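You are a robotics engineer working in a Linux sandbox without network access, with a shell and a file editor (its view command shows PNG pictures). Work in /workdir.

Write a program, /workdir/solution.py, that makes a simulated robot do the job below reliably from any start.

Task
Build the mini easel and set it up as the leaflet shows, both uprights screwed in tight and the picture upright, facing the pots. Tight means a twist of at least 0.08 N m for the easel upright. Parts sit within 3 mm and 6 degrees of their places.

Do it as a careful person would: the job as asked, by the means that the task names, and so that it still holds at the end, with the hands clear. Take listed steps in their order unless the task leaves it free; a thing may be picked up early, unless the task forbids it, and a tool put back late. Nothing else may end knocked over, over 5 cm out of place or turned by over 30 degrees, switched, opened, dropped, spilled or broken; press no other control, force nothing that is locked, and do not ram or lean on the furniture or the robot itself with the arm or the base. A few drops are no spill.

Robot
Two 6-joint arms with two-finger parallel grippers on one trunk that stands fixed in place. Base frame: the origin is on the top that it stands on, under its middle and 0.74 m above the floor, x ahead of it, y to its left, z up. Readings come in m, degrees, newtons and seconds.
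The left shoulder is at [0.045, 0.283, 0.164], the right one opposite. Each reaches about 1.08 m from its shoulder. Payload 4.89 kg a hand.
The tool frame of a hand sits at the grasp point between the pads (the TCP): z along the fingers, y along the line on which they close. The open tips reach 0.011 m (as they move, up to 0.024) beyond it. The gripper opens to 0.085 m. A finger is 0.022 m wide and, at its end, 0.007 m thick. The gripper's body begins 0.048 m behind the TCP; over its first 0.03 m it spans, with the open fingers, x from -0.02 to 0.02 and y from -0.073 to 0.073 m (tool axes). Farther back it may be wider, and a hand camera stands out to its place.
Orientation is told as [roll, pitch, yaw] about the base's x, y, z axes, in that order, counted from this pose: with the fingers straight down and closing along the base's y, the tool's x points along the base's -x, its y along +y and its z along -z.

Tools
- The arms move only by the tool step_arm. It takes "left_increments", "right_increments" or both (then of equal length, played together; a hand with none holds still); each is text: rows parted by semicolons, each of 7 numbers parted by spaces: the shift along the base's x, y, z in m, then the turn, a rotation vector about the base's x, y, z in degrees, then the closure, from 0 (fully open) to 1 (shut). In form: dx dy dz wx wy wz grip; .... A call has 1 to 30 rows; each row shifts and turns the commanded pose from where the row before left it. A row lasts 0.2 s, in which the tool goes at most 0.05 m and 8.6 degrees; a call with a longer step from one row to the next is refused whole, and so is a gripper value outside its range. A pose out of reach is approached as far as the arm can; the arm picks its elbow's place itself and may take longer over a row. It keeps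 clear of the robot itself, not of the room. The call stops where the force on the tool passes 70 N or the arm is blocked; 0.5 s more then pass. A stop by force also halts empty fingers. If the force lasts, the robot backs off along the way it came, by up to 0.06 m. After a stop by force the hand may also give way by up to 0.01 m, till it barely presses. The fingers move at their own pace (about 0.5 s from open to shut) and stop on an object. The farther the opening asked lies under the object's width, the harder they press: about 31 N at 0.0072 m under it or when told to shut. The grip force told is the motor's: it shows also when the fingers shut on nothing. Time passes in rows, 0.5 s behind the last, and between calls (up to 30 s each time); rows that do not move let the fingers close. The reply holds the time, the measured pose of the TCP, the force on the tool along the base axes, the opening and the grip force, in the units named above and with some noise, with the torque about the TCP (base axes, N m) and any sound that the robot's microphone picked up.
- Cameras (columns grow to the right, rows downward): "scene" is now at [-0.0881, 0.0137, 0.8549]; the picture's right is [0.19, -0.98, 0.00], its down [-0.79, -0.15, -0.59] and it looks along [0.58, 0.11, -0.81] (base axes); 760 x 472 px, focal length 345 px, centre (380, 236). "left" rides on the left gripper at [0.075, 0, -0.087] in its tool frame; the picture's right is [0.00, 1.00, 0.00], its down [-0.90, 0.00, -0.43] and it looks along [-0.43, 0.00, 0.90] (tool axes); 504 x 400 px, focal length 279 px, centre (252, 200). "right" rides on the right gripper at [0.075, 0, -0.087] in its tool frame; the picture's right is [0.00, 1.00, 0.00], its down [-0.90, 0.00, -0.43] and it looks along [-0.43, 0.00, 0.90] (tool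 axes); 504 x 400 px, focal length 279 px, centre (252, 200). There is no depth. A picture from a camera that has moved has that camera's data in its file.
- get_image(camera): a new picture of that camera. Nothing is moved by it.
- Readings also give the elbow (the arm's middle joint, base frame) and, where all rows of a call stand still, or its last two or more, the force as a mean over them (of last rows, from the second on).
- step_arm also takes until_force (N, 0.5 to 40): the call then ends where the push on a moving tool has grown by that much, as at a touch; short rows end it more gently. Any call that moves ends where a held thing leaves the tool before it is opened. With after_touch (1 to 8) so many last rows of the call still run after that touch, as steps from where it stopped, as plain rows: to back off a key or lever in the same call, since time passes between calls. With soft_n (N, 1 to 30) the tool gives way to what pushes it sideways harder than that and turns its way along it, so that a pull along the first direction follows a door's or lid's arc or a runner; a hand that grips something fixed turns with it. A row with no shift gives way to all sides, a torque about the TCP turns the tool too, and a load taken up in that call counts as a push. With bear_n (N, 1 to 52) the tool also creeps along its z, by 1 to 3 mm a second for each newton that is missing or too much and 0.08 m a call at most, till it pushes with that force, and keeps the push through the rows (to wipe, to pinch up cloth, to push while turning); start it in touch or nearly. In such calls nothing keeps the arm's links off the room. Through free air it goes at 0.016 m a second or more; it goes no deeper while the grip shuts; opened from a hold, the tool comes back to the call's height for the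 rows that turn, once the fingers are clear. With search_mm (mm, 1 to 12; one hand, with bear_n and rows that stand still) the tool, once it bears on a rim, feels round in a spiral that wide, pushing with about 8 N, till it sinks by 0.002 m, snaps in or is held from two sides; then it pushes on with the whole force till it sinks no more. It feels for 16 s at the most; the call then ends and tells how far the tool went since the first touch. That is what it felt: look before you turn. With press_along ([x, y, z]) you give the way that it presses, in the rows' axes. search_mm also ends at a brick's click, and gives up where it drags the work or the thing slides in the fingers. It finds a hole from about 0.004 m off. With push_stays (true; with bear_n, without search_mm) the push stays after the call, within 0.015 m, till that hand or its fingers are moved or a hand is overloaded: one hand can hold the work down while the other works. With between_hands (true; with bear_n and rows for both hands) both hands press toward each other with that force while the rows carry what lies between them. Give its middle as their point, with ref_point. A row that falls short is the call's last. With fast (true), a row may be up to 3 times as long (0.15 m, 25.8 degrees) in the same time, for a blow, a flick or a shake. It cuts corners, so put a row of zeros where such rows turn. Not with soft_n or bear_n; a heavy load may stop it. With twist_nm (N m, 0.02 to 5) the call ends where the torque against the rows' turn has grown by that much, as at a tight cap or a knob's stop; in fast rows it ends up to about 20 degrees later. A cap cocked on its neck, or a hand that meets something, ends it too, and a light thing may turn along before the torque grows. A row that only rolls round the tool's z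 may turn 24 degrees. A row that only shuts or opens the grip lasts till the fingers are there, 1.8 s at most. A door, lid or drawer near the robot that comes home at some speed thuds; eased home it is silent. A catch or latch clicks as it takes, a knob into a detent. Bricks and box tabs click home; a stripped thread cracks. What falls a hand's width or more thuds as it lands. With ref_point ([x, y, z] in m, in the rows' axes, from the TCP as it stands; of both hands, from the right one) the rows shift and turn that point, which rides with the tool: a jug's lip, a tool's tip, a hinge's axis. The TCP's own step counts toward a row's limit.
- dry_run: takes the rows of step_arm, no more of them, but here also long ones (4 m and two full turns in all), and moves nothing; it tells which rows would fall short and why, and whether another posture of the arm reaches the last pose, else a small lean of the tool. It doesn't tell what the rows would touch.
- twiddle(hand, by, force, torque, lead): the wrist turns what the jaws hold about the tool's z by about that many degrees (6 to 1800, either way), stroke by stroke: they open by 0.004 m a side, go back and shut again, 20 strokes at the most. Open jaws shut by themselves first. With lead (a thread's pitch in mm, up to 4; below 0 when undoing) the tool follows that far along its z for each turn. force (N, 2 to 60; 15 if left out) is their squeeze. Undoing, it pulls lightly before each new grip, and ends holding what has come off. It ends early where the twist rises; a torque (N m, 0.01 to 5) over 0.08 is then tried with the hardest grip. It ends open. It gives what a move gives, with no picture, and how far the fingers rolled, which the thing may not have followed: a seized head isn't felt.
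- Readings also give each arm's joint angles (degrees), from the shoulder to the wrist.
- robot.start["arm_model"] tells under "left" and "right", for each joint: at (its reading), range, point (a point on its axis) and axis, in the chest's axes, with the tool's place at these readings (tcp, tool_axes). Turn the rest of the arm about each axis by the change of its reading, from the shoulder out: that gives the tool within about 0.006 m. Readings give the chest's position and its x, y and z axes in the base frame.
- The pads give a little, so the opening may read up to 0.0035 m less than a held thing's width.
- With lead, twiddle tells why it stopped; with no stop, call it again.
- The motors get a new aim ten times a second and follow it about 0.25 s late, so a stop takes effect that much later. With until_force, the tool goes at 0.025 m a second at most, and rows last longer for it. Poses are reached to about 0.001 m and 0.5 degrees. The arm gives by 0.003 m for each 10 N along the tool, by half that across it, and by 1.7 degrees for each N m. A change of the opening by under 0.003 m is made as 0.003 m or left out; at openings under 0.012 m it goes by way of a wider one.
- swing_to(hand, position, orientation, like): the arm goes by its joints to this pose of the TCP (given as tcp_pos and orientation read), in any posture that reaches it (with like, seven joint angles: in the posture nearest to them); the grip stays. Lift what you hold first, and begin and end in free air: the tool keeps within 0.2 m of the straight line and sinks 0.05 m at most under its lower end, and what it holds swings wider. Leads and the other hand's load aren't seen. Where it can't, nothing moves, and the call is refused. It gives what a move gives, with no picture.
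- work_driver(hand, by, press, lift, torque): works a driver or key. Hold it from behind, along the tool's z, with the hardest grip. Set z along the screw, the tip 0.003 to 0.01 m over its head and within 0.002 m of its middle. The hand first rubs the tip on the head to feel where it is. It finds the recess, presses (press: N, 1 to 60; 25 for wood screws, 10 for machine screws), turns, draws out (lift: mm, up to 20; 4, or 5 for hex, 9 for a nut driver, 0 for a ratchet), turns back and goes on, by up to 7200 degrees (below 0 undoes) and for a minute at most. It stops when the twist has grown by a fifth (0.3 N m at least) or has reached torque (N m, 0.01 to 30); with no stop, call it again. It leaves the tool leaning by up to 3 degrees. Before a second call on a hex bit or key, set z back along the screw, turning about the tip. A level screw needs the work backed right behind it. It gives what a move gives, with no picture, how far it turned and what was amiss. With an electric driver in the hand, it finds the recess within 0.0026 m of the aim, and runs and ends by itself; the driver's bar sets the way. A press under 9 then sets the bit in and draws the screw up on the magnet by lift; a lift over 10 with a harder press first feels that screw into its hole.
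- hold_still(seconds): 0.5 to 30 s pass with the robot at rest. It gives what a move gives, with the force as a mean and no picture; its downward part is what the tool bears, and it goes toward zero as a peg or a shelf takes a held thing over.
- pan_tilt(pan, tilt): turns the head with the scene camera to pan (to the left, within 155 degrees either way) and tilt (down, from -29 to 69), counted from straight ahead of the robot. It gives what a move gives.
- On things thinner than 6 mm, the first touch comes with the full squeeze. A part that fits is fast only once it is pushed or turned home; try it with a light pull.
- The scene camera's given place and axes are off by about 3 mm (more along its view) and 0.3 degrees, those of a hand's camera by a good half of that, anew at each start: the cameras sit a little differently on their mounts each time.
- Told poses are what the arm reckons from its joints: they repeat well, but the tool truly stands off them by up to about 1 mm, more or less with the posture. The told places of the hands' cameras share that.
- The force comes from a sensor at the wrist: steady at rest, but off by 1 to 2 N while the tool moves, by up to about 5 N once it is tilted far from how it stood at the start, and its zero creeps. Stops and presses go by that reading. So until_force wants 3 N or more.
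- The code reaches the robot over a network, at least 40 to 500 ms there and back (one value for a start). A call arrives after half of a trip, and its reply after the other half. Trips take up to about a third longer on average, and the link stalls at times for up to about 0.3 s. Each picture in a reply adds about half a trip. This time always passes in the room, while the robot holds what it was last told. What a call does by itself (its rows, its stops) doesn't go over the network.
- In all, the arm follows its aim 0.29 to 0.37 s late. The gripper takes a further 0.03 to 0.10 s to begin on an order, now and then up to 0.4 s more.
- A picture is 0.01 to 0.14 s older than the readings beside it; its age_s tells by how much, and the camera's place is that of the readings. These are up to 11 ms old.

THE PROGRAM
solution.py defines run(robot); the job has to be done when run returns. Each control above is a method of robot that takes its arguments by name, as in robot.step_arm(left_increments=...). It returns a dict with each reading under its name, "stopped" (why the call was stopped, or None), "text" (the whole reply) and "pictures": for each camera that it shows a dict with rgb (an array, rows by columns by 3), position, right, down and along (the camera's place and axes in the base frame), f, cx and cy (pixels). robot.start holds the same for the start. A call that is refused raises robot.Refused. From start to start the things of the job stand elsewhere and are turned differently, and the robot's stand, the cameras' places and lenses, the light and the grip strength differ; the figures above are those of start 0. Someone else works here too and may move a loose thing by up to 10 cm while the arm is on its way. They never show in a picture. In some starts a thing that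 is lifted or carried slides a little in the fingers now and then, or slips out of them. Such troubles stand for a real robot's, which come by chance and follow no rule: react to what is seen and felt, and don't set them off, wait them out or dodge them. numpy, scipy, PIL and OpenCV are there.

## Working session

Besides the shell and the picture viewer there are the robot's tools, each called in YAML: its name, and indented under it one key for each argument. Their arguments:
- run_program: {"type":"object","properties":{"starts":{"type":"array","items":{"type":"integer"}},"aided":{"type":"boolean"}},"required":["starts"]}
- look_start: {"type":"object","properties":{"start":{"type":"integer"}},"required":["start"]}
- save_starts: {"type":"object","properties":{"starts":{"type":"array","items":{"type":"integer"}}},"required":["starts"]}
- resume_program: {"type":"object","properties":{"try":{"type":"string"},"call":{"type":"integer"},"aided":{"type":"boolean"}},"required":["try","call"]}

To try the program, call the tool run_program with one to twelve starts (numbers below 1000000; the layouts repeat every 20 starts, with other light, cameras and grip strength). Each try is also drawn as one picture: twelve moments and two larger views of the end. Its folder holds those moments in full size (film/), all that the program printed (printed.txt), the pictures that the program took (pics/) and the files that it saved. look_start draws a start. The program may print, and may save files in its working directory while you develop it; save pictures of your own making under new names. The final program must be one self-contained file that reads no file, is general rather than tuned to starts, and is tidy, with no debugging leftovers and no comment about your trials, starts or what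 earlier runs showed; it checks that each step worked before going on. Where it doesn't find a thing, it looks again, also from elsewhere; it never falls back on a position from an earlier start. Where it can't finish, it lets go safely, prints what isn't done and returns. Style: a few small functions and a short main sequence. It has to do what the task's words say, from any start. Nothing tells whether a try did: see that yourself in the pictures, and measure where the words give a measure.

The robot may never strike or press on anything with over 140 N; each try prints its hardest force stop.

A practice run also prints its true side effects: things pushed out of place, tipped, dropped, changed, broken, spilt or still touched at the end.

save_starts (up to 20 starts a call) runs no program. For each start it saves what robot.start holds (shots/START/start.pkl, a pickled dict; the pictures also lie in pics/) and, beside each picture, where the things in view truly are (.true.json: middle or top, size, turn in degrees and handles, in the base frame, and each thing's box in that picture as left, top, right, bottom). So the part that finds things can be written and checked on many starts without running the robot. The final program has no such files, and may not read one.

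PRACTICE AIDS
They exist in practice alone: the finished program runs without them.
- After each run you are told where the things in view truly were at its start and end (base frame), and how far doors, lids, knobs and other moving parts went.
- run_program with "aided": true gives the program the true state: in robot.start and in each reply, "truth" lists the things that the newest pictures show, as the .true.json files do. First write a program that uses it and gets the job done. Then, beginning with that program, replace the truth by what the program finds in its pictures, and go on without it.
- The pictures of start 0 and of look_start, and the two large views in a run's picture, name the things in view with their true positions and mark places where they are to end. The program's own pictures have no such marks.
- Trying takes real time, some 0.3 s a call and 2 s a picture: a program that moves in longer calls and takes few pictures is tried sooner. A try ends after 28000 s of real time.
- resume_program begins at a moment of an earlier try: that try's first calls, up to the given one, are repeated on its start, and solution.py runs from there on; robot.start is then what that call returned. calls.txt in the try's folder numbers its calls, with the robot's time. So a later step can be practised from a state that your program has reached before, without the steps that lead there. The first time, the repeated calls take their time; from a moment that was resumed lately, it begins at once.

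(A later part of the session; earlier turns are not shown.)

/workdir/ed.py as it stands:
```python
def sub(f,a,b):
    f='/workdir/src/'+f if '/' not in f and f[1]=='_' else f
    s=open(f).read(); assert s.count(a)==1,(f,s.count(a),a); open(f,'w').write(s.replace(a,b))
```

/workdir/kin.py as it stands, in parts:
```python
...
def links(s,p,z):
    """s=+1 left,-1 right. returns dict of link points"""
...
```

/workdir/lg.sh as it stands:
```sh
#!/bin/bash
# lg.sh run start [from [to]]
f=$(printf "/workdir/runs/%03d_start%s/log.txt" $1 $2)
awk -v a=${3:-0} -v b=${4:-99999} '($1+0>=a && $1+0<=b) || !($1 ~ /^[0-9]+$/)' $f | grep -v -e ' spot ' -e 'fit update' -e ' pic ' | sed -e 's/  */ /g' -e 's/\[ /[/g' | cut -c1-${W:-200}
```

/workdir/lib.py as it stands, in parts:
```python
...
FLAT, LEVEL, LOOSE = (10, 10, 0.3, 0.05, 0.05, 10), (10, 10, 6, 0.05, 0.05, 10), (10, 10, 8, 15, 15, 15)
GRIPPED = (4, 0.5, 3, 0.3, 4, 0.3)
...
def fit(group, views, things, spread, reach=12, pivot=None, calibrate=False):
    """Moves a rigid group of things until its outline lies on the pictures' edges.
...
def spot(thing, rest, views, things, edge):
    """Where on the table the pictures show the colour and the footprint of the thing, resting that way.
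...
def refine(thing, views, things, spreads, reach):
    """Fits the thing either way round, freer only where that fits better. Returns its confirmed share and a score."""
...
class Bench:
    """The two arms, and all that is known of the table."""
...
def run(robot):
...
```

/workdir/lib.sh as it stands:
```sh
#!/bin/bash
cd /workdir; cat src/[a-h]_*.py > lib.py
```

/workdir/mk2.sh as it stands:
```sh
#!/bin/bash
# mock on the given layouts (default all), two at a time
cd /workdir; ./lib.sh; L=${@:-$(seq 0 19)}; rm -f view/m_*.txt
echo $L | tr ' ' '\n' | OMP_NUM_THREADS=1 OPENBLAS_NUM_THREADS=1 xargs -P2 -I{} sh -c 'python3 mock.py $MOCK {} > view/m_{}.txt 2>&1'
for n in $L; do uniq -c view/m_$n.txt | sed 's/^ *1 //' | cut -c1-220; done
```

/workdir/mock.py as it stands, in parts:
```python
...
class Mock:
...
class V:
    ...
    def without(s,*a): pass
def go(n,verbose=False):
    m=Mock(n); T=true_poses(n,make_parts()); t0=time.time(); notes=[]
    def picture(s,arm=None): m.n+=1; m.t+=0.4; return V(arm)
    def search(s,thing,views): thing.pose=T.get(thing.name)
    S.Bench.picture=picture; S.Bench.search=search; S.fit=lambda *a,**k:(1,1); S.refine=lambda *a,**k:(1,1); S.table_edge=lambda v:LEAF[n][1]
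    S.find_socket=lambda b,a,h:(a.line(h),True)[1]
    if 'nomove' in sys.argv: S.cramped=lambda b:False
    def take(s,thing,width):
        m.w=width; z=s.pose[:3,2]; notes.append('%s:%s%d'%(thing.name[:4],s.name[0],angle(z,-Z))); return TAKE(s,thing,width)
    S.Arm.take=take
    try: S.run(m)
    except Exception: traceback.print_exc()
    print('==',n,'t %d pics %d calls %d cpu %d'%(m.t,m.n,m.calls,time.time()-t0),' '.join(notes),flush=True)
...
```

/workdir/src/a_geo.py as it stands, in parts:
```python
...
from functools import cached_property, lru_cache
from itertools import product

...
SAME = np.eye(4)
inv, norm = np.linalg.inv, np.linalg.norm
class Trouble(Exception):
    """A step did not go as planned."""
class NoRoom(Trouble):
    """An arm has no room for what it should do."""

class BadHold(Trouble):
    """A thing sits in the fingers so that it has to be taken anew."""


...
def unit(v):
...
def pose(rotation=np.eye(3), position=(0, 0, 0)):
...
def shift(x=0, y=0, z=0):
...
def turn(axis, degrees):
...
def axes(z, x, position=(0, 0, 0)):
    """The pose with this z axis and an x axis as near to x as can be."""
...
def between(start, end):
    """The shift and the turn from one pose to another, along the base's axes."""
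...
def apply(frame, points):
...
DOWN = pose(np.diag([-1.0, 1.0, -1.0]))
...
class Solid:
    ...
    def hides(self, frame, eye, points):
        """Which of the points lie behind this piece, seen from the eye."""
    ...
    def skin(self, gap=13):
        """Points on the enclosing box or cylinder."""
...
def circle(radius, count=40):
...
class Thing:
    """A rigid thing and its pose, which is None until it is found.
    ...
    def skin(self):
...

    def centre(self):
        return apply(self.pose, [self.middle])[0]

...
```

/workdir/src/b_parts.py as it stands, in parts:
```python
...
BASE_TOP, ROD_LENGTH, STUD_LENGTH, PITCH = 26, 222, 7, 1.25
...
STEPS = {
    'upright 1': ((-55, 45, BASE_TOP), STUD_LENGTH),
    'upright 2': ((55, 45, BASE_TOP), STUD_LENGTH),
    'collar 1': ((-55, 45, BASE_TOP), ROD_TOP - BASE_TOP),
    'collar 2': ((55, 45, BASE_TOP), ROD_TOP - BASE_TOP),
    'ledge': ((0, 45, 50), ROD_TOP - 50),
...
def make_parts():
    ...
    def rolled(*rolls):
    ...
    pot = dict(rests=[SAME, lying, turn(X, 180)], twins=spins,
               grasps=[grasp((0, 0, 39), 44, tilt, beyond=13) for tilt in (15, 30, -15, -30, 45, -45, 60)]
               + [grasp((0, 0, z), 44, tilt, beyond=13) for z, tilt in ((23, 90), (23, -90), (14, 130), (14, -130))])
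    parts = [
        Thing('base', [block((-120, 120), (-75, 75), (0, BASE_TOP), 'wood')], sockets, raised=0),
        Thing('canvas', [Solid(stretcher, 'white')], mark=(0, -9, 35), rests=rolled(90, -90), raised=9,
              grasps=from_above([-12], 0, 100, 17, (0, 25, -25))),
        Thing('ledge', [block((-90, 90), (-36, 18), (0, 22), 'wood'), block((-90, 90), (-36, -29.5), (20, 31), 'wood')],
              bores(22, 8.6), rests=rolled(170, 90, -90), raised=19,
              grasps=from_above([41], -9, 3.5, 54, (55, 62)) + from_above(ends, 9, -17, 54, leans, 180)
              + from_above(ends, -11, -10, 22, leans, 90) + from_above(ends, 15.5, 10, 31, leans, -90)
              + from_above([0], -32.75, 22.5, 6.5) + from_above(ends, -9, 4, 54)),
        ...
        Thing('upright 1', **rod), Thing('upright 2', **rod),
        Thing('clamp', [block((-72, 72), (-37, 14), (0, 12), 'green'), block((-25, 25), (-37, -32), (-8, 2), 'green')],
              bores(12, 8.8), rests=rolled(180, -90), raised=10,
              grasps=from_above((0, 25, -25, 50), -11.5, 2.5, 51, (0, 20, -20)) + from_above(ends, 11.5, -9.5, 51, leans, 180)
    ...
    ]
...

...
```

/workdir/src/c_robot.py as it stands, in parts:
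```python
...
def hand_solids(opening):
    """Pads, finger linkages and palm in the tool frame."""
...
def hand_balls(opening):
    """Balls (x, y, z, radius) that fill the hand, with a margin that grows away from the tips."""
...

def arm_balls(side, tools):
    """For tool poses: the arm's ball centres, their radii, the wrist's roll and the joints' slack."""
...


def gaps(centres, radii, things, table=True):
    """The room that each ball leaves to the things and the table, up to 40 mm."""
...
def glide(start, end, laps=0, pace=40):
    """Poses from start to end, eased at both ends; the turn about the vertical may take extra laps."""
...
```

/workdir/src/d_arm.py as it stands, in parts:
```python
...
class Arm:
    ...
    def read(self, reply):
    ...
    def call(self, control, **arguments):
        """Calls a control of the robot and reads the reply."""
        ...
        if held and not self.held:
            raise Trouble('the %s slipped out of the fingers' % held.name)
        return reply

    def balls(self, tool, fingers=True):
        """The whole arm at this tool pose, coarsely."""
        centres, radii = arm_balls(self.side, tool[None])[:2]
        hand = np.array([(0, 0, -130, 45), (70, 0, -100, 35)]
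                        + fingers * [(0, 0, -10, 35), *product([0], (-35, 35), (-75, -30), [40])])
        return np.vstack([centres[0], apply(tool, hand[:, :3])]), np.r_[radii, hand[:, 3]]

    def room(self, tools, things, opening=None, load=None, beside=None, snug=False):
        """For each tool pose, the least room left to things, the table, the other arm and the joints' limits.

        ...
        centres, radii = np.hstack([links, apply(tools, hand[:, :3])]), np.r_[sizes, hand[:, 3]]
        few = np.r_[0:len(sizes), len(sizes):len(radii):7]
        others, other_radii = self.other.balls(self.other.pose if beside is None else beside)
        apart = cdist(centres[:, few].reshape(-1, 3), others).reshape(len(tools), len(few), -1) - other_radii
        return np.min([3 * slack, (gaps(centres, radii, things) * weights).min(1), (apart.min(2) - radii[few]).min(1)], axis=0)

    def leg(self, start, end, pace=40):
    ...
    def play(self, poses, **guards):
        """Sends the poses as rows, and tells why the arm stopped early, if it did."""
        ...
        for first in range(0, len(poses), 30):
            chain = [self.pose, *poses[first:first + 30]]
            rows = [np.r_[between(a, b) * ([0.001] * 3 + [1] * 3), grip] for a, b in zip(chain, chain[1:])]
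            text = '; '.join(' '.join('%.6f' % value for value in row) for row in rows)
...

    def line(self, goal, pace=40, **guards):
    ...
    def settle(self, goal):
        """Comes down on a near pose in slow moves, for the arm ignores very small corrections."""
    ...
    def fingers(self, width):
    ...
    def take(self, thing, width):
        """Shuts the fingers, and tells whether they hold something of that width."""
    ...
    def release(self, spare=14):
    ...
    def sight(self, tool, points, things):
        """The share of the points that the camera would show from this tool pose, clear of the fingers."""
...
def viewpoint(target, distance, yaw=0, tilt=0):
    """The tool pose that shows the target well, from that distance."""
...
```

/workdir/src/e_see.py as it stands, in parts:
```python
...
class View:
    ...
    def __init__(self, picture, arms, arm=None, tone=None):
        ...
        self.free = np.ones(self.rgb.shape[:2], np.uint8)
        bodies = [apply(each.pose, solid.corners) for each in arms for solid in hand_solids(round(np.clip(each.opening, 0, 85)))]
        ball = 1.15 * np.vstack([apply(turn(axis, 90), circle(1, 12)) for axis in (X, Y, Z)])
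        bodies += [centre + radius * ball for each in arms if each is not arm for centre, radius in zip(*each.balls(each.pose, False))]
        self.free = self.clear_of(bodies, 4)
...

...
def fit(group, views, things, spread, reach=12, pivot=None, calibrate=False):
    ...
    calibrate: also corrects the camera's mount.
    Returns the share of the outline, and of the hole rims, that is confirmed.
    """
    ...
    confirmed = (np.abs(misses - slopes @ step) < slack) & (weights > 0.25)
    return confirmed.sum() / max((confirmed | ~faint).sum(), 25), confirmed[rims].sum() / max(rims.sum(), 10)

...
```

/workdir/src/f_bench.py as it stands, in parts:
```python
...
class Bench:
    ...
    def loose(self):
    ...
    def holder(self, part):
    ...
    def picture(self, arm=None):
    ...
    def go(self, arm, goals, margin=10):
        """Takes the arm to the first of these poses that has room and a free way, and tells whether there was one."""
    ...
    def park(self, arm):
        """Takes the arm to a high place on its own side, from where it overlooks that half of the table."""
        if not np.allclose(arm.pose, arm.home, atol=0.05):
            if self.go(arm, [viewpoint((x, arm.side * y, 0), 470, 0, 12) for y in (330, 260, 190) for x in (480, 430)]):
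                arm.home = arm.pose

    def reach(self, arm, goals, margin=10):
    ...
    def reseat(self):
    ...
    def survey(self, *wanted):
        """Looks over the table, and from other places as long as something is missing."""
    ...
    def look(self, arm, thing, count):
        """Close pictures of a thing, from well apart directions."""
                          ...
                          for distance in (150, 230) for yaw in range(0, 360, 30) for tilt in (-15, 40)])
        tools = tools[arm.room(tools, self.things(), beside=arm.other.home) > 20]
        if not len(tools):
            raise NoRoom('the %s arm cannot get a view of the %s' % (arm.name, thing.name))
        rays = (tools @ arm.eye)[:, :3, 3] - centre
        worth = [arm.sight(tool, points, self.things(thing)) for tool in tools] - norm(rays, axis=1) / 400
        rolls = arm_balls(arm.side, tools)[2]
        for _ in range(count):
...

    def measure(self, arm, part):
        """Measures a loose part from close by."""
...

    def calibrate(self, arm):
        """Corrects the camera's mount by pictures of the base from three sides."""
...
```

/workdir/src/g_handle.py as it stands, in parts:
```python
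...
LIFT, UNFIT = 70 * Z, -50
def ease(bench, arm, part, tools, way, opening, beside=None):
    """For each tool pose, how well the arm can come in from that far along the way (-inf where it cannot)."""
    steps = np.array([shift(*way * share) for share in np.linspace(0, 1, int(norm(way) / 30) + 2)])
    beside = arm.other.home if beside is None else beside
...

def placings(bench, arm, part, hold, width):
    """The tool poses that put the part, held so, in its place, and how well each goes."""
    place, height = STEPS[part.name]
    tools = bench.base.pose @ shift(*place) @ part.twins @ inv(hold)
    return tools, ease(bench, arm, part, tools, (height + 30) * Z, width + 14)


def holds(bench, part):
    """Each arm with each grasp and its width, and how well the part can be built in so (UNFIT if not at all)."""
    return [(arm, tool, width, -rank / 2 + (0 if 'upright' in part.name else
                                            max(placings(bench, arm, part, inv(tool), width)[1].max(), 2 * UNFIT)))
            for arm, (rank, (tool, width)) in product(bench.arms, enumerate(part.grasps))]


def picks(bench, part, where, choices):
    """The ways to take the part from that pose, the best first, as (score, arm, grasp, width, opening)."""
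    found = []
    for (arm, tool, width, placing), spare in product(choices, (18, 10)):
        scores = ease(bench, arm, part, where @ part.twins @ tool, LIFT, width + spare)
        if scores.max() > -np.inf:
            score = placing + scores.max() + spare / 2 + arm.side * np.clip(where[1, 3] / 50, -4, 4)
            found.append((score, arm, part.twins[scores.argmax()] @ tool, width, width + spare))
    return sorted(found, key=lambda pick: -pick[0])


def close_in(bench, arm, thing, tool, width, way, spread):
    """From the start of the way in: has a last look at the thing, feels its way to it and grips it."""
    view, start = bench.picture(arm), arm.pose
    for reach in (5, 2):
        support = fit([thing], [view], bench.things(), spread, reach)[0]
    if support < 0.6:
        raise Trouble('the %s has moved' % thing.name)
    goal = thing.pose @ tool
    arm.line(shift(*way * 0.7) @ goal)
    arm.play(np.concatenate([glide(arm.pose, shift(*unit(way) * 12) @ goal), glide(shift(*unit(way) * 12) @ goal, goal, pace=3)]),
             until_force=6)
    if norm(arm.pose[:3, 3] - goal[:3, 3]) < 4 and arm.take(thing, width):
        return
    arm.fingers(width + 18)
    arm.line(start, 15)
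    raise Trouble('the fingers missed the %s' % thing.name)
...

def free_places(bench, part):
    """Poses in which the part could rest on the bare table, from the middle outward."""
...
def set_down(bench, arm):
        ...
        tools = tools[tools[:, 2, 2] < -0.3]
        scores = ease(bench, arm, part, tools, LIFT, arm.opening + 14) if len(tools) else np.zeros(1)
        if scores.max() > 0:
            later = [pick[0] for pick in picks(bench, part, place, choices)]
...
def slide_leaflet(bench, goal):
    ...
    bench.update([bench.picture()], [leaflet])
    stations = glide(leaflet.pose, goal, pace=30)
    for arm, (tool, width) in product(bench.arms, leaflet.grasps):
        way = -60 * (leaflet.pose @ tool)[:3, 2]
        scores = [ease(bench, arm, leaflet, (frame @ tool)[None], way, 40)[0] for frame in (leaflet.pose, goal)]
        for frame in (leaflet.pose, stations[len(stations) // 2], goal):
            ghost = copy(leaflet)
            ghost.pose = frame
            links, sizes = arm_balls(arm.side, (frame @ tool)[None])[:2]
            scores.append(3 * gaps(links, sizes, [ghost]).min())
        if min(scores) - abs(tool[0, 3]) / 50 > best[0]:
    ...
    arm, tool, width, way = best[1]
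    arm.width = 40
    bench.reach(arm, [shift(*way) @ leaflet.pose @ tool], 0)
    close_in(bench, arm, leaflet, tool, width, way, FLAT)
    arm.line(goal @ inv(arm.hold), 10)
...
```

```bash
cd /workdir && python3 - <<'E'
from ed import sub
sub('b_parts.py',"rests=rolled(170, 90, -90)","rests=rolled(190, 90, -90)")
sub('b_parts.py',"rests=rolled(180, -90), raised=10","rests=rolled(180, 90, -90), raised=4")
# ---- robot
sub('c_robot.py','''def arm_balls(side, tools):''','''def hand_at(tool, opening):
    """A hand as an obstacle."""
    hand = Thing('hand', hand_solids(round(np.clip(opening, 0, 85))))
    hand.pose = tool
    return hand


def arm_balls(side, tools):''')
sub('d_arm.py','''    def balls(self, tool, fingers=True):
        """The whole arm at this tool pose, coarsely."""
        centres, radii = arm_balls(self.side, tool[None])[:2]
        hand = np.array([(0, 0, -130, 45), (70, 0, -100, 35)]
                        + fingers * [(0, 0, -10, 35), *product([0], (-35, 35), (-75, -30), [40])])
        return np.vstack([centres[0], apply(tool, hand[:, :3])]), np.r_[radii, hand[:, 3]]
''','''    def balls(self, tool):
        """The arm with its wrist and camera at this tool pose, coarsely."""
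        centres, radii = arm_balls(self.side, tool[None])[:2]
        return np.vstack([centres[0], apply(tool, [(0, 0, -130), (70, 0, -100), (-40, 0, -100)])]), np.r_[radii, 45, 35, 22]
''')
sub('d_arm.py','''        few = np.r_[0:len(sizes), len(sizes):len(radii):7]
        others, other_radii = self.other.balls(self.other.pose if beside is None else beside)
        apart = cdist(centres[:, few].reshape(-1, 3), others).reshape(len(tools), len(few), -1) - other_radii
        return np.min([3 * slack, (gaps(centres, radii, things) * weights).min(1), (apart.min(2) - radii[few]).min(1)], axis=0)
''','''        beside = self.other.pose if beside is None else beside
        free = gaps(centres, radii, [*things, hand_at(beside, self.other.opening)]) * weights
        few, (others, other_radii) = np.r_[0:len(sizes), len(sizes):len(radii):7], self.other.balls(beside)
        apart = cdist(centres[:, few].reshape(-1, 3), others).reshape(len(tools), len(few), -1) - other_radii - radii[few, None]
        ends = few[len(sizes) - 7:]
        own = norm(centres[:, ends, None] - links[:, None, :18], axis=-1) - sizes[:18] - radii[ends, None]
        return np.min([3 * slack, free.min(1), apart.min((1, 2)), own.min((1, 2))], axis=0)
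''')
sub('d_arm.py','''the least room left to things, the table, the other arm and the joints' limits.''','''the least room left to things, the table, both arms and the joints' limits.''')
sub('e_see.py','''        bodies = [apply(each.pose, solid.corners) for each in arms for solid in hand_solids(round(np.clip(each.opening, 0, 85)))]''',
'''        bodies = [apply(each.pose, solid.corners) for each in arms for solid in hand_at(each.pose, each.opening).solids]''')
sub('e_see.py',"each.balls(each.pose, False)","each.balls(each.pose)")
sub('e_see.py','''confirmed[rims].sum() / max(rims.sum(), 10)''','''(confirmed[rims].sum() + 4) / (rims.sum() + 6)''')
sub('e_see.py','''Returns the share of the outline, and of the hole rims, that is confirmed.''','''Returns the share of the outline that is confirmed, and that of the hole rims (2/3 if none is in view).''')
E
./lib.sh; cat > t9.py <<'E'
from dv2 import *
import mock,time
b=Bench(mock.Mock(0)); a=b.arms[0]
import subprocess
print(subprocess.run("grep -B3 'did not get' runs/020_start26/log.txt | cut -c1-200",shell=True,capture_output=True,text=True).stdout)
E
python3 t9.py; W=230 ./lg.sh 20 30 | grep -n -e 'touch' -e 'measure_hold upr' -e 'measure_easel' | sed -n 1,60p | cut -c1-190 | grep -v settle | head -40
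```

```text
397  952.0 pic left
397  952.0   fit confirm beaker ['397_left'] 0.97 0.98 (479.5 -122.7 15.2) y90.4 l0.1 moved [-0.3  0.6 -0.4  0.1 -0.  -0. ] err [-0.5 -0.7 -1.3] 
398  959.3 step l look<measure 29  [232.3 308.3 210.9] [  -0.1  -15.2 -120. ] F [ 0.6  0.2 -0.2] op 56.8 left hand out of reach, approached as far as the arm can: row 26 (row 26: the arm would meet th
398  959.3 TROUBLE the left arm did not get there (None)

51: 42 100.2 fit measure_hold upright 1 ['042_right'] 0.99 0.00 (580.0 -145.0 279.4) y90.4 l45.6 moved [-0.1 -0.2 0.2 -0.1 0. -0.1] err [-0.4 0.8 0.6] 
52: 42 100.2 fit measure_hold upright 1 ['042_right'] 0.99 0.00 (579.9 -145.0 279.5) y90.4 l45.6 moved [-0. -0.1 0.1 -0. 0. -0. ] err [-0.4 0.8 0.7] 
63: 52 119.9 fit measure_hold upright 1 ['052_left'] 0.98 0.00 (412.3 10.8 151.7) y-174.2 l0.1 moved [-0.4 -0.5 -0.7 0.2 0.1 -0. ] err [-0.5 -0.2 1.2] 
64: 52 119.9 fit measure_hold upright 1 ['052_left'] 0.98 0.00 (412.2 10.9 151.7) y-174.2 l0.2 moved [-0.1 0.1 -0. 0. 0.1 0. ] err [-0.5 -0.1 1.2] 
65: 52 119.9 fit measure_easel base ['052_left'] 0.83 0.99 (553.8 -33.3 -0.2) y65.7 l0.0 moved [0. 0.6 -0. -0. 0. -0.1] err [-0.2 -0.3 -0.2] 
66: 52 119.9 fit measure_easel base ['052_left'] 0.83 0.99 (553.8 -33.3 -0.2) y65.7 l0.0 moved [0. 0. -0. -0. 0. -0.] err [-0.2 -0.3 -0.2] 
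68: 54 122.1 fit measure_hold upright 1 ['054_left'] 0.96 0.00 (490.1 -65.9 48.7) y-174.3 l0.1 moved [0. 0. -0. 0. -0. 0.] err [0. -0.8 1.2] 
69: 54 122.1 fit measure_easel base ['052_left', '054_left'] 0.92 1.00 (553.8 -33.2 -0.2) y65.7 l0.0 moved [0. 0.1 -0. -0. 0. 0. ] err [-0.2 -0.2 -0.2] 
70: 54 122.1 fit measure_easel base ['052_left', '054_left'] 0.91 0.99 (553.8 -33.2 -0.3) y65.7 l0.0 moved [0. 0. -0. -0. 0. -0.] err [-0.2 -0.2 -0.3] 
73: 57 128.1 step l line<touch<find_socket<screw_in 10 {'until_force': 4} [499.4 -67.6 249. ] [-0.1 -0.2 80.8] F [0.6 -1.2 0.3] op 16.0 STOP stopped in row 6 (left hand): the force on the to
74: 58 129.6 step l touch<find_socket<screw_in 4 {'bear_n': 4} [499.6 -67.7 249. ] [0. -0.3 80.8] F [0.1 -0.8 4.5] op 16.0 
79: 63 137.2 step l line<touch<find_socket<screw_in 10 {'until_force': 4} [490.2 -63.9 248.9] [0. -0.4 80.8] F [0.7 -0.1 0.2] op 16.0 STOP stopped in row 6 (left hand): the force on the tool
80: 64 138.7 step l touch<find_socket<screw_in 4 {'bear_n': 4} [490.2 -64. 248.8] [0. -0.4 80.8] F [1.1 0. 4.5] op 16.0 
85: 69 146.1 step l line<touch<find_socket<screw_in 9 {'until_force': 4} [491.9 -64. 249. ] [0. -0.3 80.8] F [0.5 -0.9 0.4] op 16.0 STOP stopped in row 6 (left hand): the force on the tool c
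86: 70 147.6 step l touch<find_socket<screw_in 4 {'bear_n': 4} [492. -63.7 248.9] [0. -0.3 80.8] F [1. -0.8 4.1] op 16.0 
91: 75 155.0 step l line<touch<find_socket<screw_in 10 {'until_force': 4} [490.5 -62.7 248.8] [-0.1 0.1 80.8] F [0.7 0.2 1.3] op 16.0 STOP stopped in row 6 (left hand): the force on the tool
92: 76 156.5 step l touch<find_socket<screw_in 4 {'bear_n': 4} [490.6 -62.8 248.8] [-0.1 0.1 80.8] F [1. 0.2 3.1] op 16.0 
97: 81 163.5 step l line<touch<find_socket<screw_in 10 {'until_force': 4} [488.7 -63. 248.9] [-0.1 0.1 80.8] F [1. -0.5 0.6] op 16.0 STOP stopped in row 6 (left hand): the force on the tool 
98: 82 165.1 step l touch<find_socket<screw_in 4 {'bear_n': 4} [488.8 -63.1 248.8] [-0.1 0.1 80.8] F [0.8 -0.3 4.7] op 16.0 
103: 87 172.7 step l line<touch<find_socket<screw_in 10 {'until_force': 4} [488.8 -65.2 247.3] [-0.1 0.2 80.7] F [0.4 -0.9 1.2] op 16.0 STOP stopped in row 7 (left hand): the force on the to
104: 88 174.2 step l touch<find_socket<screw_in 4 {'bear_n': 4} [488.8 -65.2 247.3] [-0.1 0.1 80.7] F [0. -0.4 4.7] op 16.0 
124:107 309.1 fit measure_hold upright 2 ['107_right'] 0.99 0.00 (579.9 -146.2 279.1) y89.7 l45.3 moved [-0.4 -0.3 0.2 -0.3 0. -0. ] err [0.2 1.2 1.8] 
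125:107 309.1 fit measure_hold upright 2 ['107_right'] 0.99 0.00 (579.8 -146.1 279.0) y89.7 l45.3 moved [-0.1 0.1 -0.1 0. 0. -0. ] err [0.1 1.3 1.7] 
136:117 331.0 fit measure_hold upright 2 ['117_left'] 0.94 0.00 (456.7 -42.3 81.2) y-159.3 l0.2 moved [0.8 -0.4 -0.8 0.1 -0.1 0. ] err [-0. -0.4 1.7] 
137:117 331.0 fit measure_hold upright 2 ['117_left'] 0.94 0.00 (456.9 -42.2 80.8) y-159.3 l0.1 moved [0.2 0.1 -0.4 -0.1 -0. 0. ] err [0.1 -0.3 1.3] 
138:117 331.0 fit measure_easel base ['117_left'] 1.00 1.00 (547.8 -32.7 -0.3) y65.7 l0.0 moved [-6.1 0.5 -0. 0. 0. -0. ] err [-0.2 0.3 -0.3] 
139:117 331.0 fit measure_easel base ['117_left'] 1.00 1.00 (547.8 -32.7 -0.3) y65.7 l0.0 moved [-0. 0. -0. 0. 0. 0.] err [-0.2 0.3 -0.3] 
141:119 333.2 fit measure_hold upright 2 ['119_left'] 1.00 0.00 (528.9 36.3 48.1) y-159.3 l0.2 moved [-0. 0.1 0. 0. 0. -0. ] err [0.2 -0.9 0.6] 
142:119 333.2 fit measure_easel base ['117_left', '119_left'] 1.00 1.00 (547.8 -32.7 -0.3) y65.7 l0.0 moved [0. 0. 0. 0. -0. -0.] err [-0.2 0.3 -0.3] 
143:119 333.2 fit measure_easel base ['117_left', '119_left'] 1.00 1.00 (547.8 -32.7 -0.2) y65.7 l0.0 moved [-0. -0. 0. 0. -0. -0.] err [-0.2 0.3 -0.2] 
146:122 339.3 step l line<touch<find_socket<screw_in 9 {'until_force': 4} [538.5 33. 248.9] [0.1 0.1 95.8] F [0. -0.6 0.4] op 16.0 STOP stopped in row 7 (left hand): the force on the tool ch
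147:123 340.9 step l touch<find_socket<screw_in 4 {'bear_n': 4} [538.7 33.6 248.9] [0.1 0.3 95.8] F [0.4 -0.2 4.5] op 16.0 
152:128 348.8 step l line<touch<find_socket<screw_in 9 {'until_force': 4} [529. 37.2 247.2] [0.1 0.3 95.7] F [0.2 0.1 0. ] op 16.0 STOP stopped in row 7 (left hand): the force on the tool ch
153:129 350.4 step l touch<find_socket<screw_in 4 {'bear_n': 4} [529. 37.1 247.2] [0.1 0.3 95.7] F [-0.4 -0.2 4.1] op 16.0 
176:149 494.2 fit measure_easel base ['149_right'] 0.89 0.82 (546.5 -32.4 -0.2) y65.4 l0.0 moved [-1.3 0.3 0. -0. 0. -0.3] err [0.5 -1.4 -0.2] 
177:149 494.2 fit measure_easel base ['149_right'] 0.89 0.82 (546.5 -32.4 -0.2) y65.4 l0.0 moved [-0. -0. 0. -0. 0. -0.] err [0.5 -1.4 -0.2] 
180:151 496.8 fit measure_easel base ['149_right', '151_right'] 0.92 0.82 (546.4 -32.4 -0.2) y65.4 l0.0 moved [-0.1 -0. 0. -0. 0. 0. ] err [0.4 -1.4 -0.2] 
181:151 496.8 fit measure_easel base ['149_right', '151_right'] 0.92 0.82 (546.4 -32.5 -0.2) y65.4 l0.0 moved [-0. -0. 0. -0. -0. 0.] err [0.4 -1.5 -0.2] 
```

```bash
cd /workdir && python3 - <<'E'
from ed import sub
# ---- bench
sub('f_bench.py','''        if not np.allclose(arm.pose, arm.home, atol=0.05):
            if self.go(arm, [viewpoint((x, arm.side * y, 0), 470, 0, 12) for y in (330, 260, 190) for x in (480, 430)]):
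                arm.home = arm.pose
''','''        if np.allclose(arm.pose, arm.home, atol=0.05) and arm.room(arm.pose, self.things(arm.held))[0] > 10:
            return
        places = [*product((480, 430), (330, 260, 190)), *product((560, 640, 720), (330, 420, 240))]
        if self.go(arm, [viewpoint((x, arm.side * y, 0), 470, 0, 12) for x, y in places], 15):
            arm.home = arm.pose
''')
sub('f_bench.py','''        tools = tools[arm.room(tools, self.things(), beside=arm.other.home) > 20]
        if not len(tools):
            raise NoRoom('the %s arm cannot get a view of the %s' % (arm.name, thing.name))
        rays = (tools @ arm.eye)[:, :3, 3] - centre
        worth = [arm.sight(tool, points, self.things(thing)) for tool in tools] - norm(rays, axis=1) / 400
''','''        room = arm.room(tools, self.things(), beside=arm.other.home)
        tools, room = tools[room > 20], room[room > 20]
        if not len(tools):
            raise NoRoom('the %s arm cannot get a view of the %s' % (arm.name, thing.name))
        rays = (tools @ arm.eye)[:, :3, 3] - centre
        worth = [arm.sight(tool, points, self.things(thing)) for tool in tools] - norm(rays, axis=1) / 400 + room / 80
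''')
s=open('src/f_bench.py').read()
a=s.index("    def measure(self"); b=s.index("    def calibrate(")
s=s[:a]+'''    def measure(self, part):
        """Measures a loose part from close by, and tells its ways of lying apart."""
        views, things, centre = self.look(self.arms[int(part.centre()[1] < 0)], part, 3), self.things(), part.centre()
        starts = [part.pose] + [found for rest in part.rests for found, _ in spot(part, rest, views, self.things(part), self.edge)
                                if norm(apply(found, [part.middle])[0, :2] - centre[:2]) < 20 + part.radius / 2]
        tries = []
        for rank, part.pose in enumerate(starts):
            refine(part, views, things, [LEVEL, LOOSE], 8)
            support, score = refine(part, views, things, [LEVEL, LOOSE], 2)
            tries.append((score - 0.04 * bool(rank), support, part.pose))
        _, support, part.pose = max(tries, key=lambda tried: tried[0])
        if support < 0.62:
            part.pose = None
            raise Trouble('the %s is not where it was' % part.name)
        part.pose = shift(z=max(0, -apply(part.pose, part.corners)[:, 2].min())) @ part.pose

    def measure_easel(self, views):
        group = [self.base] + [part for part in self.seats if 'upright' in part.name]
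        for reach in (6, 2):
            support = fit(group, views, self.things(*[arm.held for arm in self.arms]), FLAT, reach)[0]
            self.reseat()
        if support < 0.55:
            raise Trouble('the easel is not where it was')

    def measure_hold(self, arm, again=False):
        """Measures how the held thing sits in the fingers. Returns the picture, with that thing masked out."""
        view, thing, pivot = self.picture(arm), arm.held, arm.pose @ shift(z=10)
        best = fit([thing], [view], self.things(), np.array(GRIPPED) / 8, 2, pivot)[0] if again else 0, thing.pose
        for sag, swing in product((0, 8), (0, 9, -9, 18, -18)):
            if best[0] < 0.85:
                thing.pose = pivot @ shift(*-sag * pivot[2, :3] * (1, 0, 1)) @ turn(Y, swing) @ shift(z=-10) @ arm.hold
                for reach in (6, 2):
                    support = fit([thing], [view], self.things(), GRIPPED, reach, pivot)[0]
                best = max(best, (support - (sag + abs(swing)) / 400, thing.pose), key=lambda tried: tried[0])
        if best[0] < 0.55:
            raise BadHold('the %s has moved in the fingers' % thing.name)
        thing.pose, arm.hold = best[1], inv(arm.pose) @ best[1]
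        view.free = view.without([thing], 4)
        return view

'''+s[b:]
open('src/f_bench.py','w').write(s)

# ---- handling
s=open('src/g_handle.py').read()
a=s.index("def placings("); b=s.index("def free_places(")
s=s[:a]+'''def placings(bench, arm, part, hold, width):
    """The tool poses that put the part, held so, in its place from above, and how well each goes (-inf if not at all)."""
    place, height = STEPS[part.name]
    tools = bench.base.pose @ shift(*place) @ part.twins @ inv(hold)
    tools = tools[tools[:, 2, 2] < -0.25]
    return tools, ease(bench, arm, part, tools, (height + 30) * Z, width + 14)


def holds(bench, part):
    """Each arm with each grasp and its width, and how well the part can be built in so (below UNFIT if not at all)."""
    return [(arm, tool, width, placings(bench, arm, part, inv(tool), width)[1].max(initial=3 * UNFIT) - rank / 2)
            for arm, (rank, (tool, width)) in product(bench.arms, enumerate(part.grasps))]


def picks(bench, part, where, choices):
    """The ways to take the part from that pose, the best first, as (score, arm, grasp, width, opening)."""
    found = []
    for (arm, tool, width, placing), spare in product(choices, (18, 10)):
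        grasps = (part.twins @ tool)[(where @ part.twins @ tool)[:, 2, 2] < -0.25]
        scores = ease(bench, arm, part, where @ grasps, LIFT, width + spare)
        if scores.max(initial=-np.inf) > -np.inf:
            score = placing + scores.max() + spare / 2 + arm.side * np.clip(where[1, 3] / 50, -4, 4)
            found.append((score, arm, grasps[scores.argmax()], width, width + spare))
    return sorted(found, key=lambda pick: -pick[0])


def meetings(bench, giver, part, hold, opening, choices):
    """Yields tool poses that offer the part so that the other hand gets a grasp fit to build it in, with that grasp and its width."""
    taker, options = giver.other, []
    for (arm, tool, width, placing), twin in product(choices, part.twins[::max(1, len(part.twins) // 8)]):
        grip, hand = hold @ twin @ tool, hand_balls(round(width + 20))
        points = apply(grip @ np.array([SAME, shift(z=-30)]), hand[:, :3])
        if arm is taker and placing > UNFIT and gaps(points, hand[:, 3], [hand_at(SAME, opening + 24)], table=False).min() > 6:
            options.append((placing, axes(Z - grip[:3, 2] + grip[:3, 3] / 1000, -Z - grip[:3, 2] + X / 20), tool, width))
    places = product((0, 35, -35), (0, 30, -30), (580, 520, 640), (80, 0))
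    for (pitch, yaw, x, y), (_, frame, tool, width) in product(places, sorted(options, key=lambda option: -option[0])[:12]):
        offer = shift(x, giver.side * y, 370) @ turn(Z, yaw) @ turn(Y, pitch) @ axes(-giver.side * Y, Z) @ inv(frame)
        if giver.room(offer, bench.things(part), opening, apply(hold, part.skin), taker.home)[0] > 15:
            tools = offer @ hold @ part.twins @ tool
            room = taker.room(tools[:, None] @ np.array([SAME, shift(z=-60)]), bench.things(part), width + 20, beside=offer)
            room = room.reshape(-1, 2).min(1)
            scores = np.where(room > 6, np.minimum(room, 18) - 0.01 * np.abs(arm_balls(taker.side, tools)[2]), -np.inf)
            if scores.max() > -np.inf:
                yield offer, part.twins[scores.argmax()] @ tool, width


def close_in(bench, arm, thing, tool, width, way, spread):
    """From the start of the way in: has a last look at the thing, feels its way to it and grips it."""
    view, start = bench.picture(None if thing is bench.leaflet else arm), arm.pose
    for reach in (5, 2):
        support = fit([thing], [view], bench.things(), spread, reach)[0]
    if support < 0.6:
        raise Trouble('the %s has moved' % thing.name)
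    goal = thing.pose @ tool
    near = shift(*unit(way) * 12) @ goal
    arm.line(shift(*way * 0.7) @ goal)
    arm.play(np.concatenate([glide(arm.pose, near), glide(near, goal, pace=3)]), until_force=7)
    if norm(arm.pose[:3, 3] - goal[:3, 3]) < 4 and arm.take(thing, width):
        return
    arm.fingers(width + 18)
    arm.line(start, 15)
    raise Trouble('the fingers missed the %s' % thing.name)


def fetch(bench, part):
    """Measures a loose part, or a like one that is better placed, and picks it up."""
    if part.pose is None:
        bench.survey(part)
    choices = holds(bench, part)
    alike = [other for other in bench.loose() if other.solids is part.solids and other.pose is not None]
    if len(alike) > 1:
        best = max(alike, key=lambda other: max([pick[0] for pick in picks(bench, other, other.pose, choices)], default=-np.inf))
        part.pose, best.pose = best.pose, part.pose
    bench.measure(part)
    ways = picks(bench, part, part.pose, choices)
    leading = (way for way in ways if way[0] > UNFIT or next(meetings(bench, way[1], part, inv(way[2]), way[3], choices), None))
    for _, arm, tool, width, arm.width in chain(leading, ways[:8]):
        bench.park(arm.other)
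        if bench.go(arm, [shift(*LIFT) @ part.pose @ tool], 0):
            close_in(bench, arm, part, tool, width, LIFT, FLAT)
            arm.line(shift(*LIFT) @ arm.pose, 15)
            return
    raise NoRoom('no grasp of the %s has room' % part.name)


def hand_over(bench, giver, part):
    """Passes the part to the other hand, which takes it so that it can be built in."""
    taker = giver.other
    for offer, tool, width in islice(meetings(bench, giver, part, giver.hold, giver.opening, holds(bench, part)), 6):
        bench.park(taker)
        if not bench.go(giver, [offer]):
            continue
        bench.measure_hold(giver)
        way, taker.width = -60 * (part.pose @ tool)[:3, 2], width + 20
        if bench.go(taker, [shift(*way) @ part.pose @ tool], 4):
            close_in(bench, taker, part, tool, width, way, (3, 3, 3, 0.3, 0.3, 0.3))
            giver.release(24)
            giver.line(giver.pose @ shift(z=-70), 20)
            return
    raise BadHold('the %s cannot be built in as it is held' % part.name)


def aims(bench, arm, part, twin):
    """Brings the held part over its place. Yields the tool pose that should put it home, then others, each after a new look."""
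    place, height = STEPS[part.name]

    def home():
        return bench.base.pose @ shift(*place) @ twin @ inv(arm.hold)

    def blur(tool):
        """How badly the base shows from there, and how much of the part has the base behind it."""
        base, eye = bench.base, (tool @ arm.eye)[:3, 3]
        behind = base.solids[0].hides(base.pose, eye, eye + 10 * (apply(tool @ arm.hold, part.skin) - eye))
        top = apply(base.pose, base.skin[base.skin[:, 2] == BASE_TOP][::4] + Z)
        return round(behind.mean() - arm.sight(tool, top, bench.things()), 1)

    aside = [shift(*step + (height + rise) * Z) @ home() for rise in (50, 120) for step in (*circle(110, 8), *circle(170, 8))]
    bench.reach(arm, sorted(aside, key=blur))
    first = bench.measure_hold(arm)
    bench.measure_easel([first])
    bench.reach(arm, [shift(z=height + 16) @ home()], 0)
    for offset in [0 * X, 0 * X, *circle(1.5, 6), *circle(3, 9)]:
        bench.measure_easel([first, bench.measure_hold(arm, again=True)])
        yield shift(*offset) @ home()
        arm.line(shift(z=height + 16 + home()[2, 3] - arm.pose[2, 3]) @ arm.pose, 15)
    raise Trouble('the %s does not go home' % part.name)


def lower(arm, home, height):
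    """Lowers the held part until it meets something, gently at both ends. Returns how far it is from home."""
    for level, pace in ((height - 10, 3), (8, 20), (-3, 2)):
        if level < arm.pose[2, 3] - home[2, 3] - 3 and arm.line(shift(z=level) @ home, pace, until_force=8):
            break
    return arm.pose[2, 3] - home[2, 3]


def build_in(bench, arm, part):
    """Puts the held part in its place and lets go."""
    height = STEPS[part.name][1]
    tools, scores = placings(bench, arm, part, arm.hold, arm.opening)
    for home in aims(bench, arm, part, tools[scores.argmax()]):
        arm.settle(shift(z=height + 6) @ home)
        try:
            if lower(arm, home, height) > 4.5:
                continue
        except Slipped:
            print('the %s slipped over its place' % part.name)
        arm.held = None
        arm.fingers(arm.grip_width + 14)
        arm.line(shift(z=height + 40) @ home, 20)
        return


def touch(arm, home):
    """Sets the stud down from over this pose, and returns the height at which the tool comes to rest."""
    arm.settle(shift(z=STUD_LENGTH + 4) @ home)
    arm.line(home, 1.5, until_force=4)
    arm.play([arm.pose] * 4, bear_n=4)
    return arm.pose[2, 3]


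def screw_in(bench, arm, rod):
    """Feels for the socket, where the stud sinks deeper than on the wood beside it, and screws the rod in until it is tight."""
    tools, scores = placings(bench, arm, rod, arm.hold, 16)
    miss = np.abs(arm_balls(arm.side, tools)[2] + 120) + 360 * (scores == -np.inf)
    for home in aims(bench, arm, rod, tools[miss.argmin()]):
        surface = touch(arm, shift(*-10 * bench.base.pose[:3, 1]) @ home)
        arm.line(shift(z=9) @ arm.pose, 10)
        if touch(arm, home) < surface - 0.8:
            break
    arm.held = None
    arm.play([arm.pose @ turn(Z, 8 * row) for row in range(1, 31)], bear_n=4)
    arm.width = 30
    for _ in range(3):
        reply = arm.call('twiddle', hand=arm.name, by=1080, lead=PITCH, torque=0.12)
        tight = 'twist' in str(reply['stopped'])
        if tight:
            break
    else:
        arm.take(rod, 16)
    arm.line(shift(z=60) @ arm.pose, 15)
    if not tight:
        raise Trouble('the %s does not get tight' % rod.name)


def confirm(bench, arm, part):
    """Looks whether the part sits in its place, and counts it as built in if so."""
    seat = shift(*STEPS[part.name][0])
    for count in (1, 3):
        part.pose = bench.base.pose @ seat
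        views = bench.look(arm, part, count)
        if count > 1:
            bench.measure_easel(views)
            part.pose = bench.base.pose @ seat
        if fit([part], views, bench.things(), (2, 2, 2, 1, 1, 1), 3)[0] > 0.75:
            bench.seats[part] = seat
            bench.reseat()
            return
    part.pose = None
    raise Trouble('the %s is not in its place' % part.name)


def install(bench, part):
    """One step of the leaflet, from wherever the part is now."""
    if not bench.holder(part):
        fetch(bench, part)
    arm = bench.holder(part)
    if placings(bench, arm, part, arm.hold, arm.opening)[1].max(initial=-np.inf) == -np.inf:
        hand_over(bench, arm, part)
        arm = arm.other
    (screw_in if 'upright' in part.name else build_in)(bench, arm, part)
    confirm(bench, arm, part)


'''+s[b:]
s=s.replace('''def aims(bench, arm, part, twin):
    """Brings the held part over its place. Yields the tool pose that should put it home, then others, each after a new look."""
    place, height = STEPS[part.name]

    def home():
        return bench.base.pose @ shift(*place) @ twin @ inv(arm.hold)
''','''def aims(bench, arm, part, guess):
    """Brings the held part over its place. Yields the tool pose that should put it home, then others, each after a new look."""
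    height, seat = STEPS[part.name][1], inv(bench.base.pose) @ guess @ arm.hold

    def home():
        return bench.base.pose @ seat @ inv(arm.hold)
''')
s=s.replace('''    steps = np.array([shift(*way * share) for share''','''    if not len(tools):
        return np.zeros(0)
    steps = np.array([shift(*way * share) for share''')
s=s.replace('''        scores = ease(bench, arm, part, tools, LIFT, arm.opening + 14) if len(tools) else np.zeros(1)
        if scores.max() > 0:''','''        scores = ease(bench, arm, part, tools, LIFT, arm.opening + 14)
        if scores.max(initial=0) > 0:''')
s=s.replace('''    arm.width = 40
    bench.reach(arm, [shift(*way) @ leaflet.pose @ tool], 0)
''','''    arm.width, fixtures = 40, bench.fixtures
    bench.fixtures = fixtures + ghosts
    try:
        bench.park(arm.other)
    finally:
        bench.fixtures = fixtures
    bench.reach(arm, [shift(*way) @ leaflet.pose @ tool], 0)
''')
s=s.replace('''    stations = glide(leaflet.pose, goal, pace=30)
''','''    stations = glide(leaflet.pose, goal, pace=30)
    ghosts = [leaflet.at(frame) for frame in (leaflet.pose, stations[len(stations) // 2], goal)]
''')
s=s.replace('''        for frame in (leaflet.pose, stations[len(stations) // 2], goal):
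            ghost = copy(leaflet)
            ghost.pose = frame
            links, sizes = arm_balls(arm.side, (frame @ tool)[None])[:2]
''','''        for ghost in ghosts:
            links, sizes = arm_balls(arm.side, (ghost.pose @ tool)[None])[:2]
''')
open('src/g_handle.py','w').write(s)
sub('a_geo.py','''    def centre(self):''','''    def at(self, frame):
        """A copy of it in that pose."""
        other = copy(self)
        other.pose = frame
        return other

    def centre(self):''')
sub('a_geo.py',"from itertools import product","from itertools import chain, islice, product")
sub('a_geo.py','''class BadHold(Trouble):''','''class Slipped(Trouble):
    """A thing has left the fingers."""


class BadHold(Trouble):''')
sub('d_arm.py',"raise Trouble('the %s slipped","raise Slipped('the %s slipped")
sub('d_arm.py','''            chain = [self.pose, *poses[first:first + 30]]
            rows = [np.r_[between(a, b) * ([0.001] * 3 + [1] * 3), grip] for a, b in zip(chain, chain[1:])]''','''            path = [self.pose, *poses[first:first + 30]]
            rows = [np.r_[between(a, b) * ([0.001] * 3 + [1] * 3), grip] for a, b in zip(path, path[1:])]''')
sub('c_robot.py','''def hand_at(tool, opening):
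    """A hand as an obstacle."""
    hand = Thing('hand', hand_solids(round(np.clip(opening, 0, 85))))
    hand.pose = tool
    return hand
''','''def hand_at(tool, opening):
    """A hand as an obstacle."""
    return Thing('hand', hand_solids(round(np.clip(opening, 0, 85)))).at(tool)
''')
sub('h_main.py',"tries=7","tries=10")
sub('./mock.py',"    S.find_socket=lambda b,a,h:(a.line(h),True)[1]\n","    S.spot=lambda *a:[]; lv=[0]\n    def touch(a,h): a.line(h); lv[0]-=1; return lv[0]\n    S.touch=touch\n")
E
./lib.sh; python3 - <<'E'
from dv2 import *
import mock
b=Bench(mock.Mock(0)); a=b.arms[0]
T=pose(Rotation.from_euler('xyz',[-0.1,-15.2,-120],degrees=True).as_matrix(),(232.3,308.3,210.9))@DOWN
print(a.room(T,[]),a.room(a.pose,[]),a.room(a.home,[]))
E
time ./mk2.sh 0 1
```

```text
[20.47] [40.] [40.]
The easel is built.
== 0 t 865 pics 88 calls 226 cpu 20 leaf:l29 upri:r0 upri:l47 upri:r0 upri:l47 coll:r55 coll:l55 ledg:r0 canv:l0 clam:l0 cres:l0 beak:l30 tub:l45 leaf:l30
The easel is built.
== 1 t 876 pics 88 calls 227 cpu 18 leaf:l29 upri:r0 upri:l47 upri:r0 upri:l47 coll:r64 coll:r55 ledg:r61 canv:l0 clam:l8 cres:l0 beak:l14 tub:l29 leaf:l29
real	0m20.561s
user	0m38.719s
sys	0m0.701s
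```

```bash
cd /workdir && grep -h 'would meet' -r runs/*/log.txt runs/*/calls.txt runs/*/printed.txt 2>/dev/null | grep -o 'row [0-9]*: the arm would.*' | sort | uniq -c | head; grep '^ *398' runs/020_start26/calls.txt | cut -c1-600; grep '^398' runs/020_start26/log.txt | head -1 | cut -c100-400; python3 - <<'E'
from dv2 import *
T=pose(Rotation.from_euler('xyz',[-0.1,-15.2,-120],degrees=True).as_matrix(),(232.3,308.3,210.9))@DOWN
l,s,roll,sl=arm_balls(1,T[None]); print(np.c_[l[0],s][[0,2,3,7,8,17,18,21,22,31,32,35,36,39,40,42]],roll,sl, apply(T,[(82,0,-100)]))
E
grep -B12 'did not get' runs/020_start26/log.txt | grep step | cut -c1-150
```

```text
      1 row 26: the arm would meet the robot's body; short by 0.008 m and 0.0 degrees)
398 959.3 s step_arm
 56.8 left hand out of reach, approached as far as the arm can: row 26 (row 26: the arm would meet the robot's body; short by 0.008 m and 0.0 degrees)
[[ 123.23  275.2   164.     66.  ]
 [  91.22  348.52  164.     66.  ]
 [ 115.23  293.53  164.     64.  ]
 [  45.32  263.    228.66   64.  ]
 [  27.84  255.37  244.82   56.  ]
 [-181.89  163.78  438.79   56.  ]
 [-175.89  150.03  438.79   66.  ]
 [-234.32  283.83  438.79   66.  ]
 [-234.32  283.83  438.79   48.  ]
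 [ 124.06  440.34  465.89   48.  ]
 [ 116.05  458.66  465.89   50.  ]
 [ 174.88  323.95  465.89   50.  ]
 [ 156.98  316.13  470.19   50.  ]
 [ 264.39  363.04  444.43   50.  ]
 [ 267.04  367.56  463.73   50.  ]
 [ 257.76  351.73  396.18   50.  ]] [144.57] [11.09] [[285.13 399.45 285.9 ]]
390  941.4 step l line<settle<build_in 6  [ 482.7 -121.1   80.4] [  -0.5  -29.2 -149.5] F [ 1.  -0.4 -1.1] op 42.8 
391  942.9 step l line<settle<build_in 4  [ 483.9 -121.2   78.2] [  -0.5  -29.2 -149. ] F [ 0.3 -0.4 -1.6] op 42.8 
392  945.2 step l line<lower<build_in 8 {'until_force': 8} [ 483.2 -120.6   62.9] [  -0.2  -29.  -149.7] F [0.  0.4 2.1] op 42.8 
393  946.9 step l line<lower<build_in 5 {'until_force': 8} [ 483.9 -120.3   62.6] [   0.   -29.3 -149.8] F [0.7 0.3 0. ] op 42.8 STOP stopped in row 5
394  948.4 step l fingers<release<build_in 1  [ 483.  -120.    62.7] [   0.   -29.2 -149.8] F [ 0.4 -0.3 -1.2] op 56.8 
395  950.1 step l line<build_in<build 5  [ 482.5 -121.   111.6] [  -0.6  -29.3 -149. ] F [ 0.5 -0.3 -1.6] op 56.8 
396  952.0 step l look<confirm 5  [ 501.2 -111.   220.8] [   0.1  -14.7 -150. ] F [ 0.4 -0.1 -0.9] op 56.8 
398  959.3 step l look<measure 29  [232.3 308.3 210.9] [  -0.1  -15.2 -120. ] F [ 0.6  0.2 -0.2] op 56.8 left hand out of reach, approached as far as 
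```

```bash
cd /workdir && python3 - <<'E'
from ed import sub
sub('d_arm.py',"own.min((1, 2))]","own.min((1, 2)) - 25]")
E
time ./mk2.sh | grep -v 'is built'
```

```text
== 0 t 865 pics 88 calls 226 cpu 20 leaf:l29 upri:r0 upri:l47 upri:r0 upri:l47 coll:r55 coll:l55 ledg:r0 canv:l0 clam:l0 cres:l0 beak:l30 tub:l45 leaf:l30
== 1 t 876 pics 88 calls 227 cpu 18 leaf:l29 upri:r0 upri:l47 upri:r0 upri:l47 coll:r64 coll:r55 ledg:r61 canv:l0 clam:l8 cres:l0 beak:l14 tub:l29 leaf:l29
== 2 t 867 pics 88 calls 226 cpu 19 leaf:l29 upri:r0 upri:l47 upri:r0 upri:l47 coll:r55 coll:l54 ledg:r61 canv:l0 clam:l0 cres:l0 beak:l14 tub:l30 leaf:l30
== 3 t 838 pics 88 calls 221 cpu 17 leaf:l29 upri:r0 upri:l47 upri:r0 upri:l47 coll:r54 coll:r54 ledg:r62 canv:l0 clam:l9 cres:l0 beak:l29 tub:l29 leaf:l29
== 4 t 799 pics 84 calls 205 cpu 14 upri:r0 upri:l47 upri:r0 upri:l47 coll:r54 coll:l55 ledg:r0 canv:l0 clam:l8 cres:l0 beak:l29 tub:l30
== 5 t 865 pics 88 calls 223 cpu 16 leaf:l29 upri:r0 upri:l47 upri:r0 upri:l47 coll:r65 coll:r54 ledg:r61 canv:l0 clam:l0 cres:l0 beak:l14 tub:l30 leaf:l29
== 6 t 871 pics 88 calls 227 cpu 18 leaf:l29 upri:r0 upri:l47 upri:r0 upri:l47 coll:r64 coll:r54 ledg:r62 canv:l0 clam:l0 cres:l0 beak:l30 tub:l45 leaf:l29
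== 7 t 844 pics 86 calls 216 cpu 18 upri:r0 upri:l47 upri:r0 upri:l47 coll:r54 coll:r0 coll:l58 ledg:r0 canv:l0 clam:l0 cres:l0 beak:l30 tub:l30
== 8 t 842 pics 88 calls 221 cpu 18 leaf:l29 upri:r0 upri:l47 upri:r0 upri:l47 coll:r54 coll:r64 ledg:r61 canv:l0 clam:l0 cres:l0 beak:l15 tub:l30 leaf:l30
== 9 t 797 pics 84 calls 206 cpu 18 upri:r0 upri:l47 upri:r0 upri:l47 coll:r55 coll:r54 ledg:r0 canv:l0 clam:l0 cres:l0 beak:l15 tub:l29
== 10 t 863 pics 88 calls 224 cpu 23 leaf:l29 upri:r0 upri:l47 upri:r0 upri:l47 coll:r65 coll:r55 ledg:r62 canv:l0 clam:l9 cres:l0 beak:l14 tub:l14 leaf:l29
== 11 t 856 pics 84 calls 213 cpu 17 upri:r0 upri:l47 upri:r0 upri:l47 coll:r55 coll:r54 ledg:r61 canv:l0 clam:l8 cres:l0 beak:l15 tub:l29
== 12 t 844 pics 88 calls 223 cpu 16 leaf:l29 upri:r0 upri:l47 upri:r0 upri:l47 coll:r65 coll:r55 ledg:r61 canv:l0 clam:l0 cres:l0 beak:l30 tub:l30 leaf:l29
== 13 t 810 pics 84 calls 209 cpu 16 upri:r0 upri:l47 upri:r0 upri:l47 coll:r55 coll:l64 ledg:r0 canv:l0 clam:l8 cres:l0 beak:l29 tub:l29
== 14 t 896 pics 88 calls 231 cpu 18 leaf:l29 upri:r0 upri:l47 upri:r0 upri:l47 coll:r54 coll:r54 ledg:r62 canv:l0 clam:l8 cres:l0 beak:l30 tub:l30 leaf:l29
== 15 t 846 pics 88 calls 221 cpu 15 leaf:l29 upri:r0 upri:l47 upri:r0 upri:l47 coll:l54 coll:r55 ledg:r0 canv:l0 clam:l0 cres:l0 beak:l14 tub:l29 leaf:l29
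== 16 t 858 pics 88 calls 224 cpu 16 leaf:l29 upri:r0 upri:l47 upri:r0 upri:l47 coll:r54 coll:r54 ledg:r62 canv:l0 clam:l9 cres:l0 beak:l30 tub:l29 leaf:l29
== 17 t 854 pics 88 calls 224 cpu 17 leaf:l29 upri:r0 upri:l47 upri:r0 upri:l47 coll:r55 coll:r55 ledg:r61 canv:l0 clam:l0 cres:l0 beak:l29 tub:l29 leaf:l29
== 18 t 855 pics 88 calls 224 cpu 32 leaf:l29 upri:r0 upri:l47 upri:r0 upri:l47 coll:r54 coll:r55 ledg:l55 canv:l0 clam:l0 cres:l0 beak:l30 tub:l15 leaf:l29
== 19 t 857 pics 88 calls 224 cpu 18 leaf:l29 upri:r0 upri:l47 upri:r0 upri:l47 coll:r55 coll:l54 ledg:r62 canv:l0 clam:l0 cres:l0 beak:l30 tub:l29 leaf:l29
real	3m17.040s
user	6m11.239s
sys	0m7.035s
```

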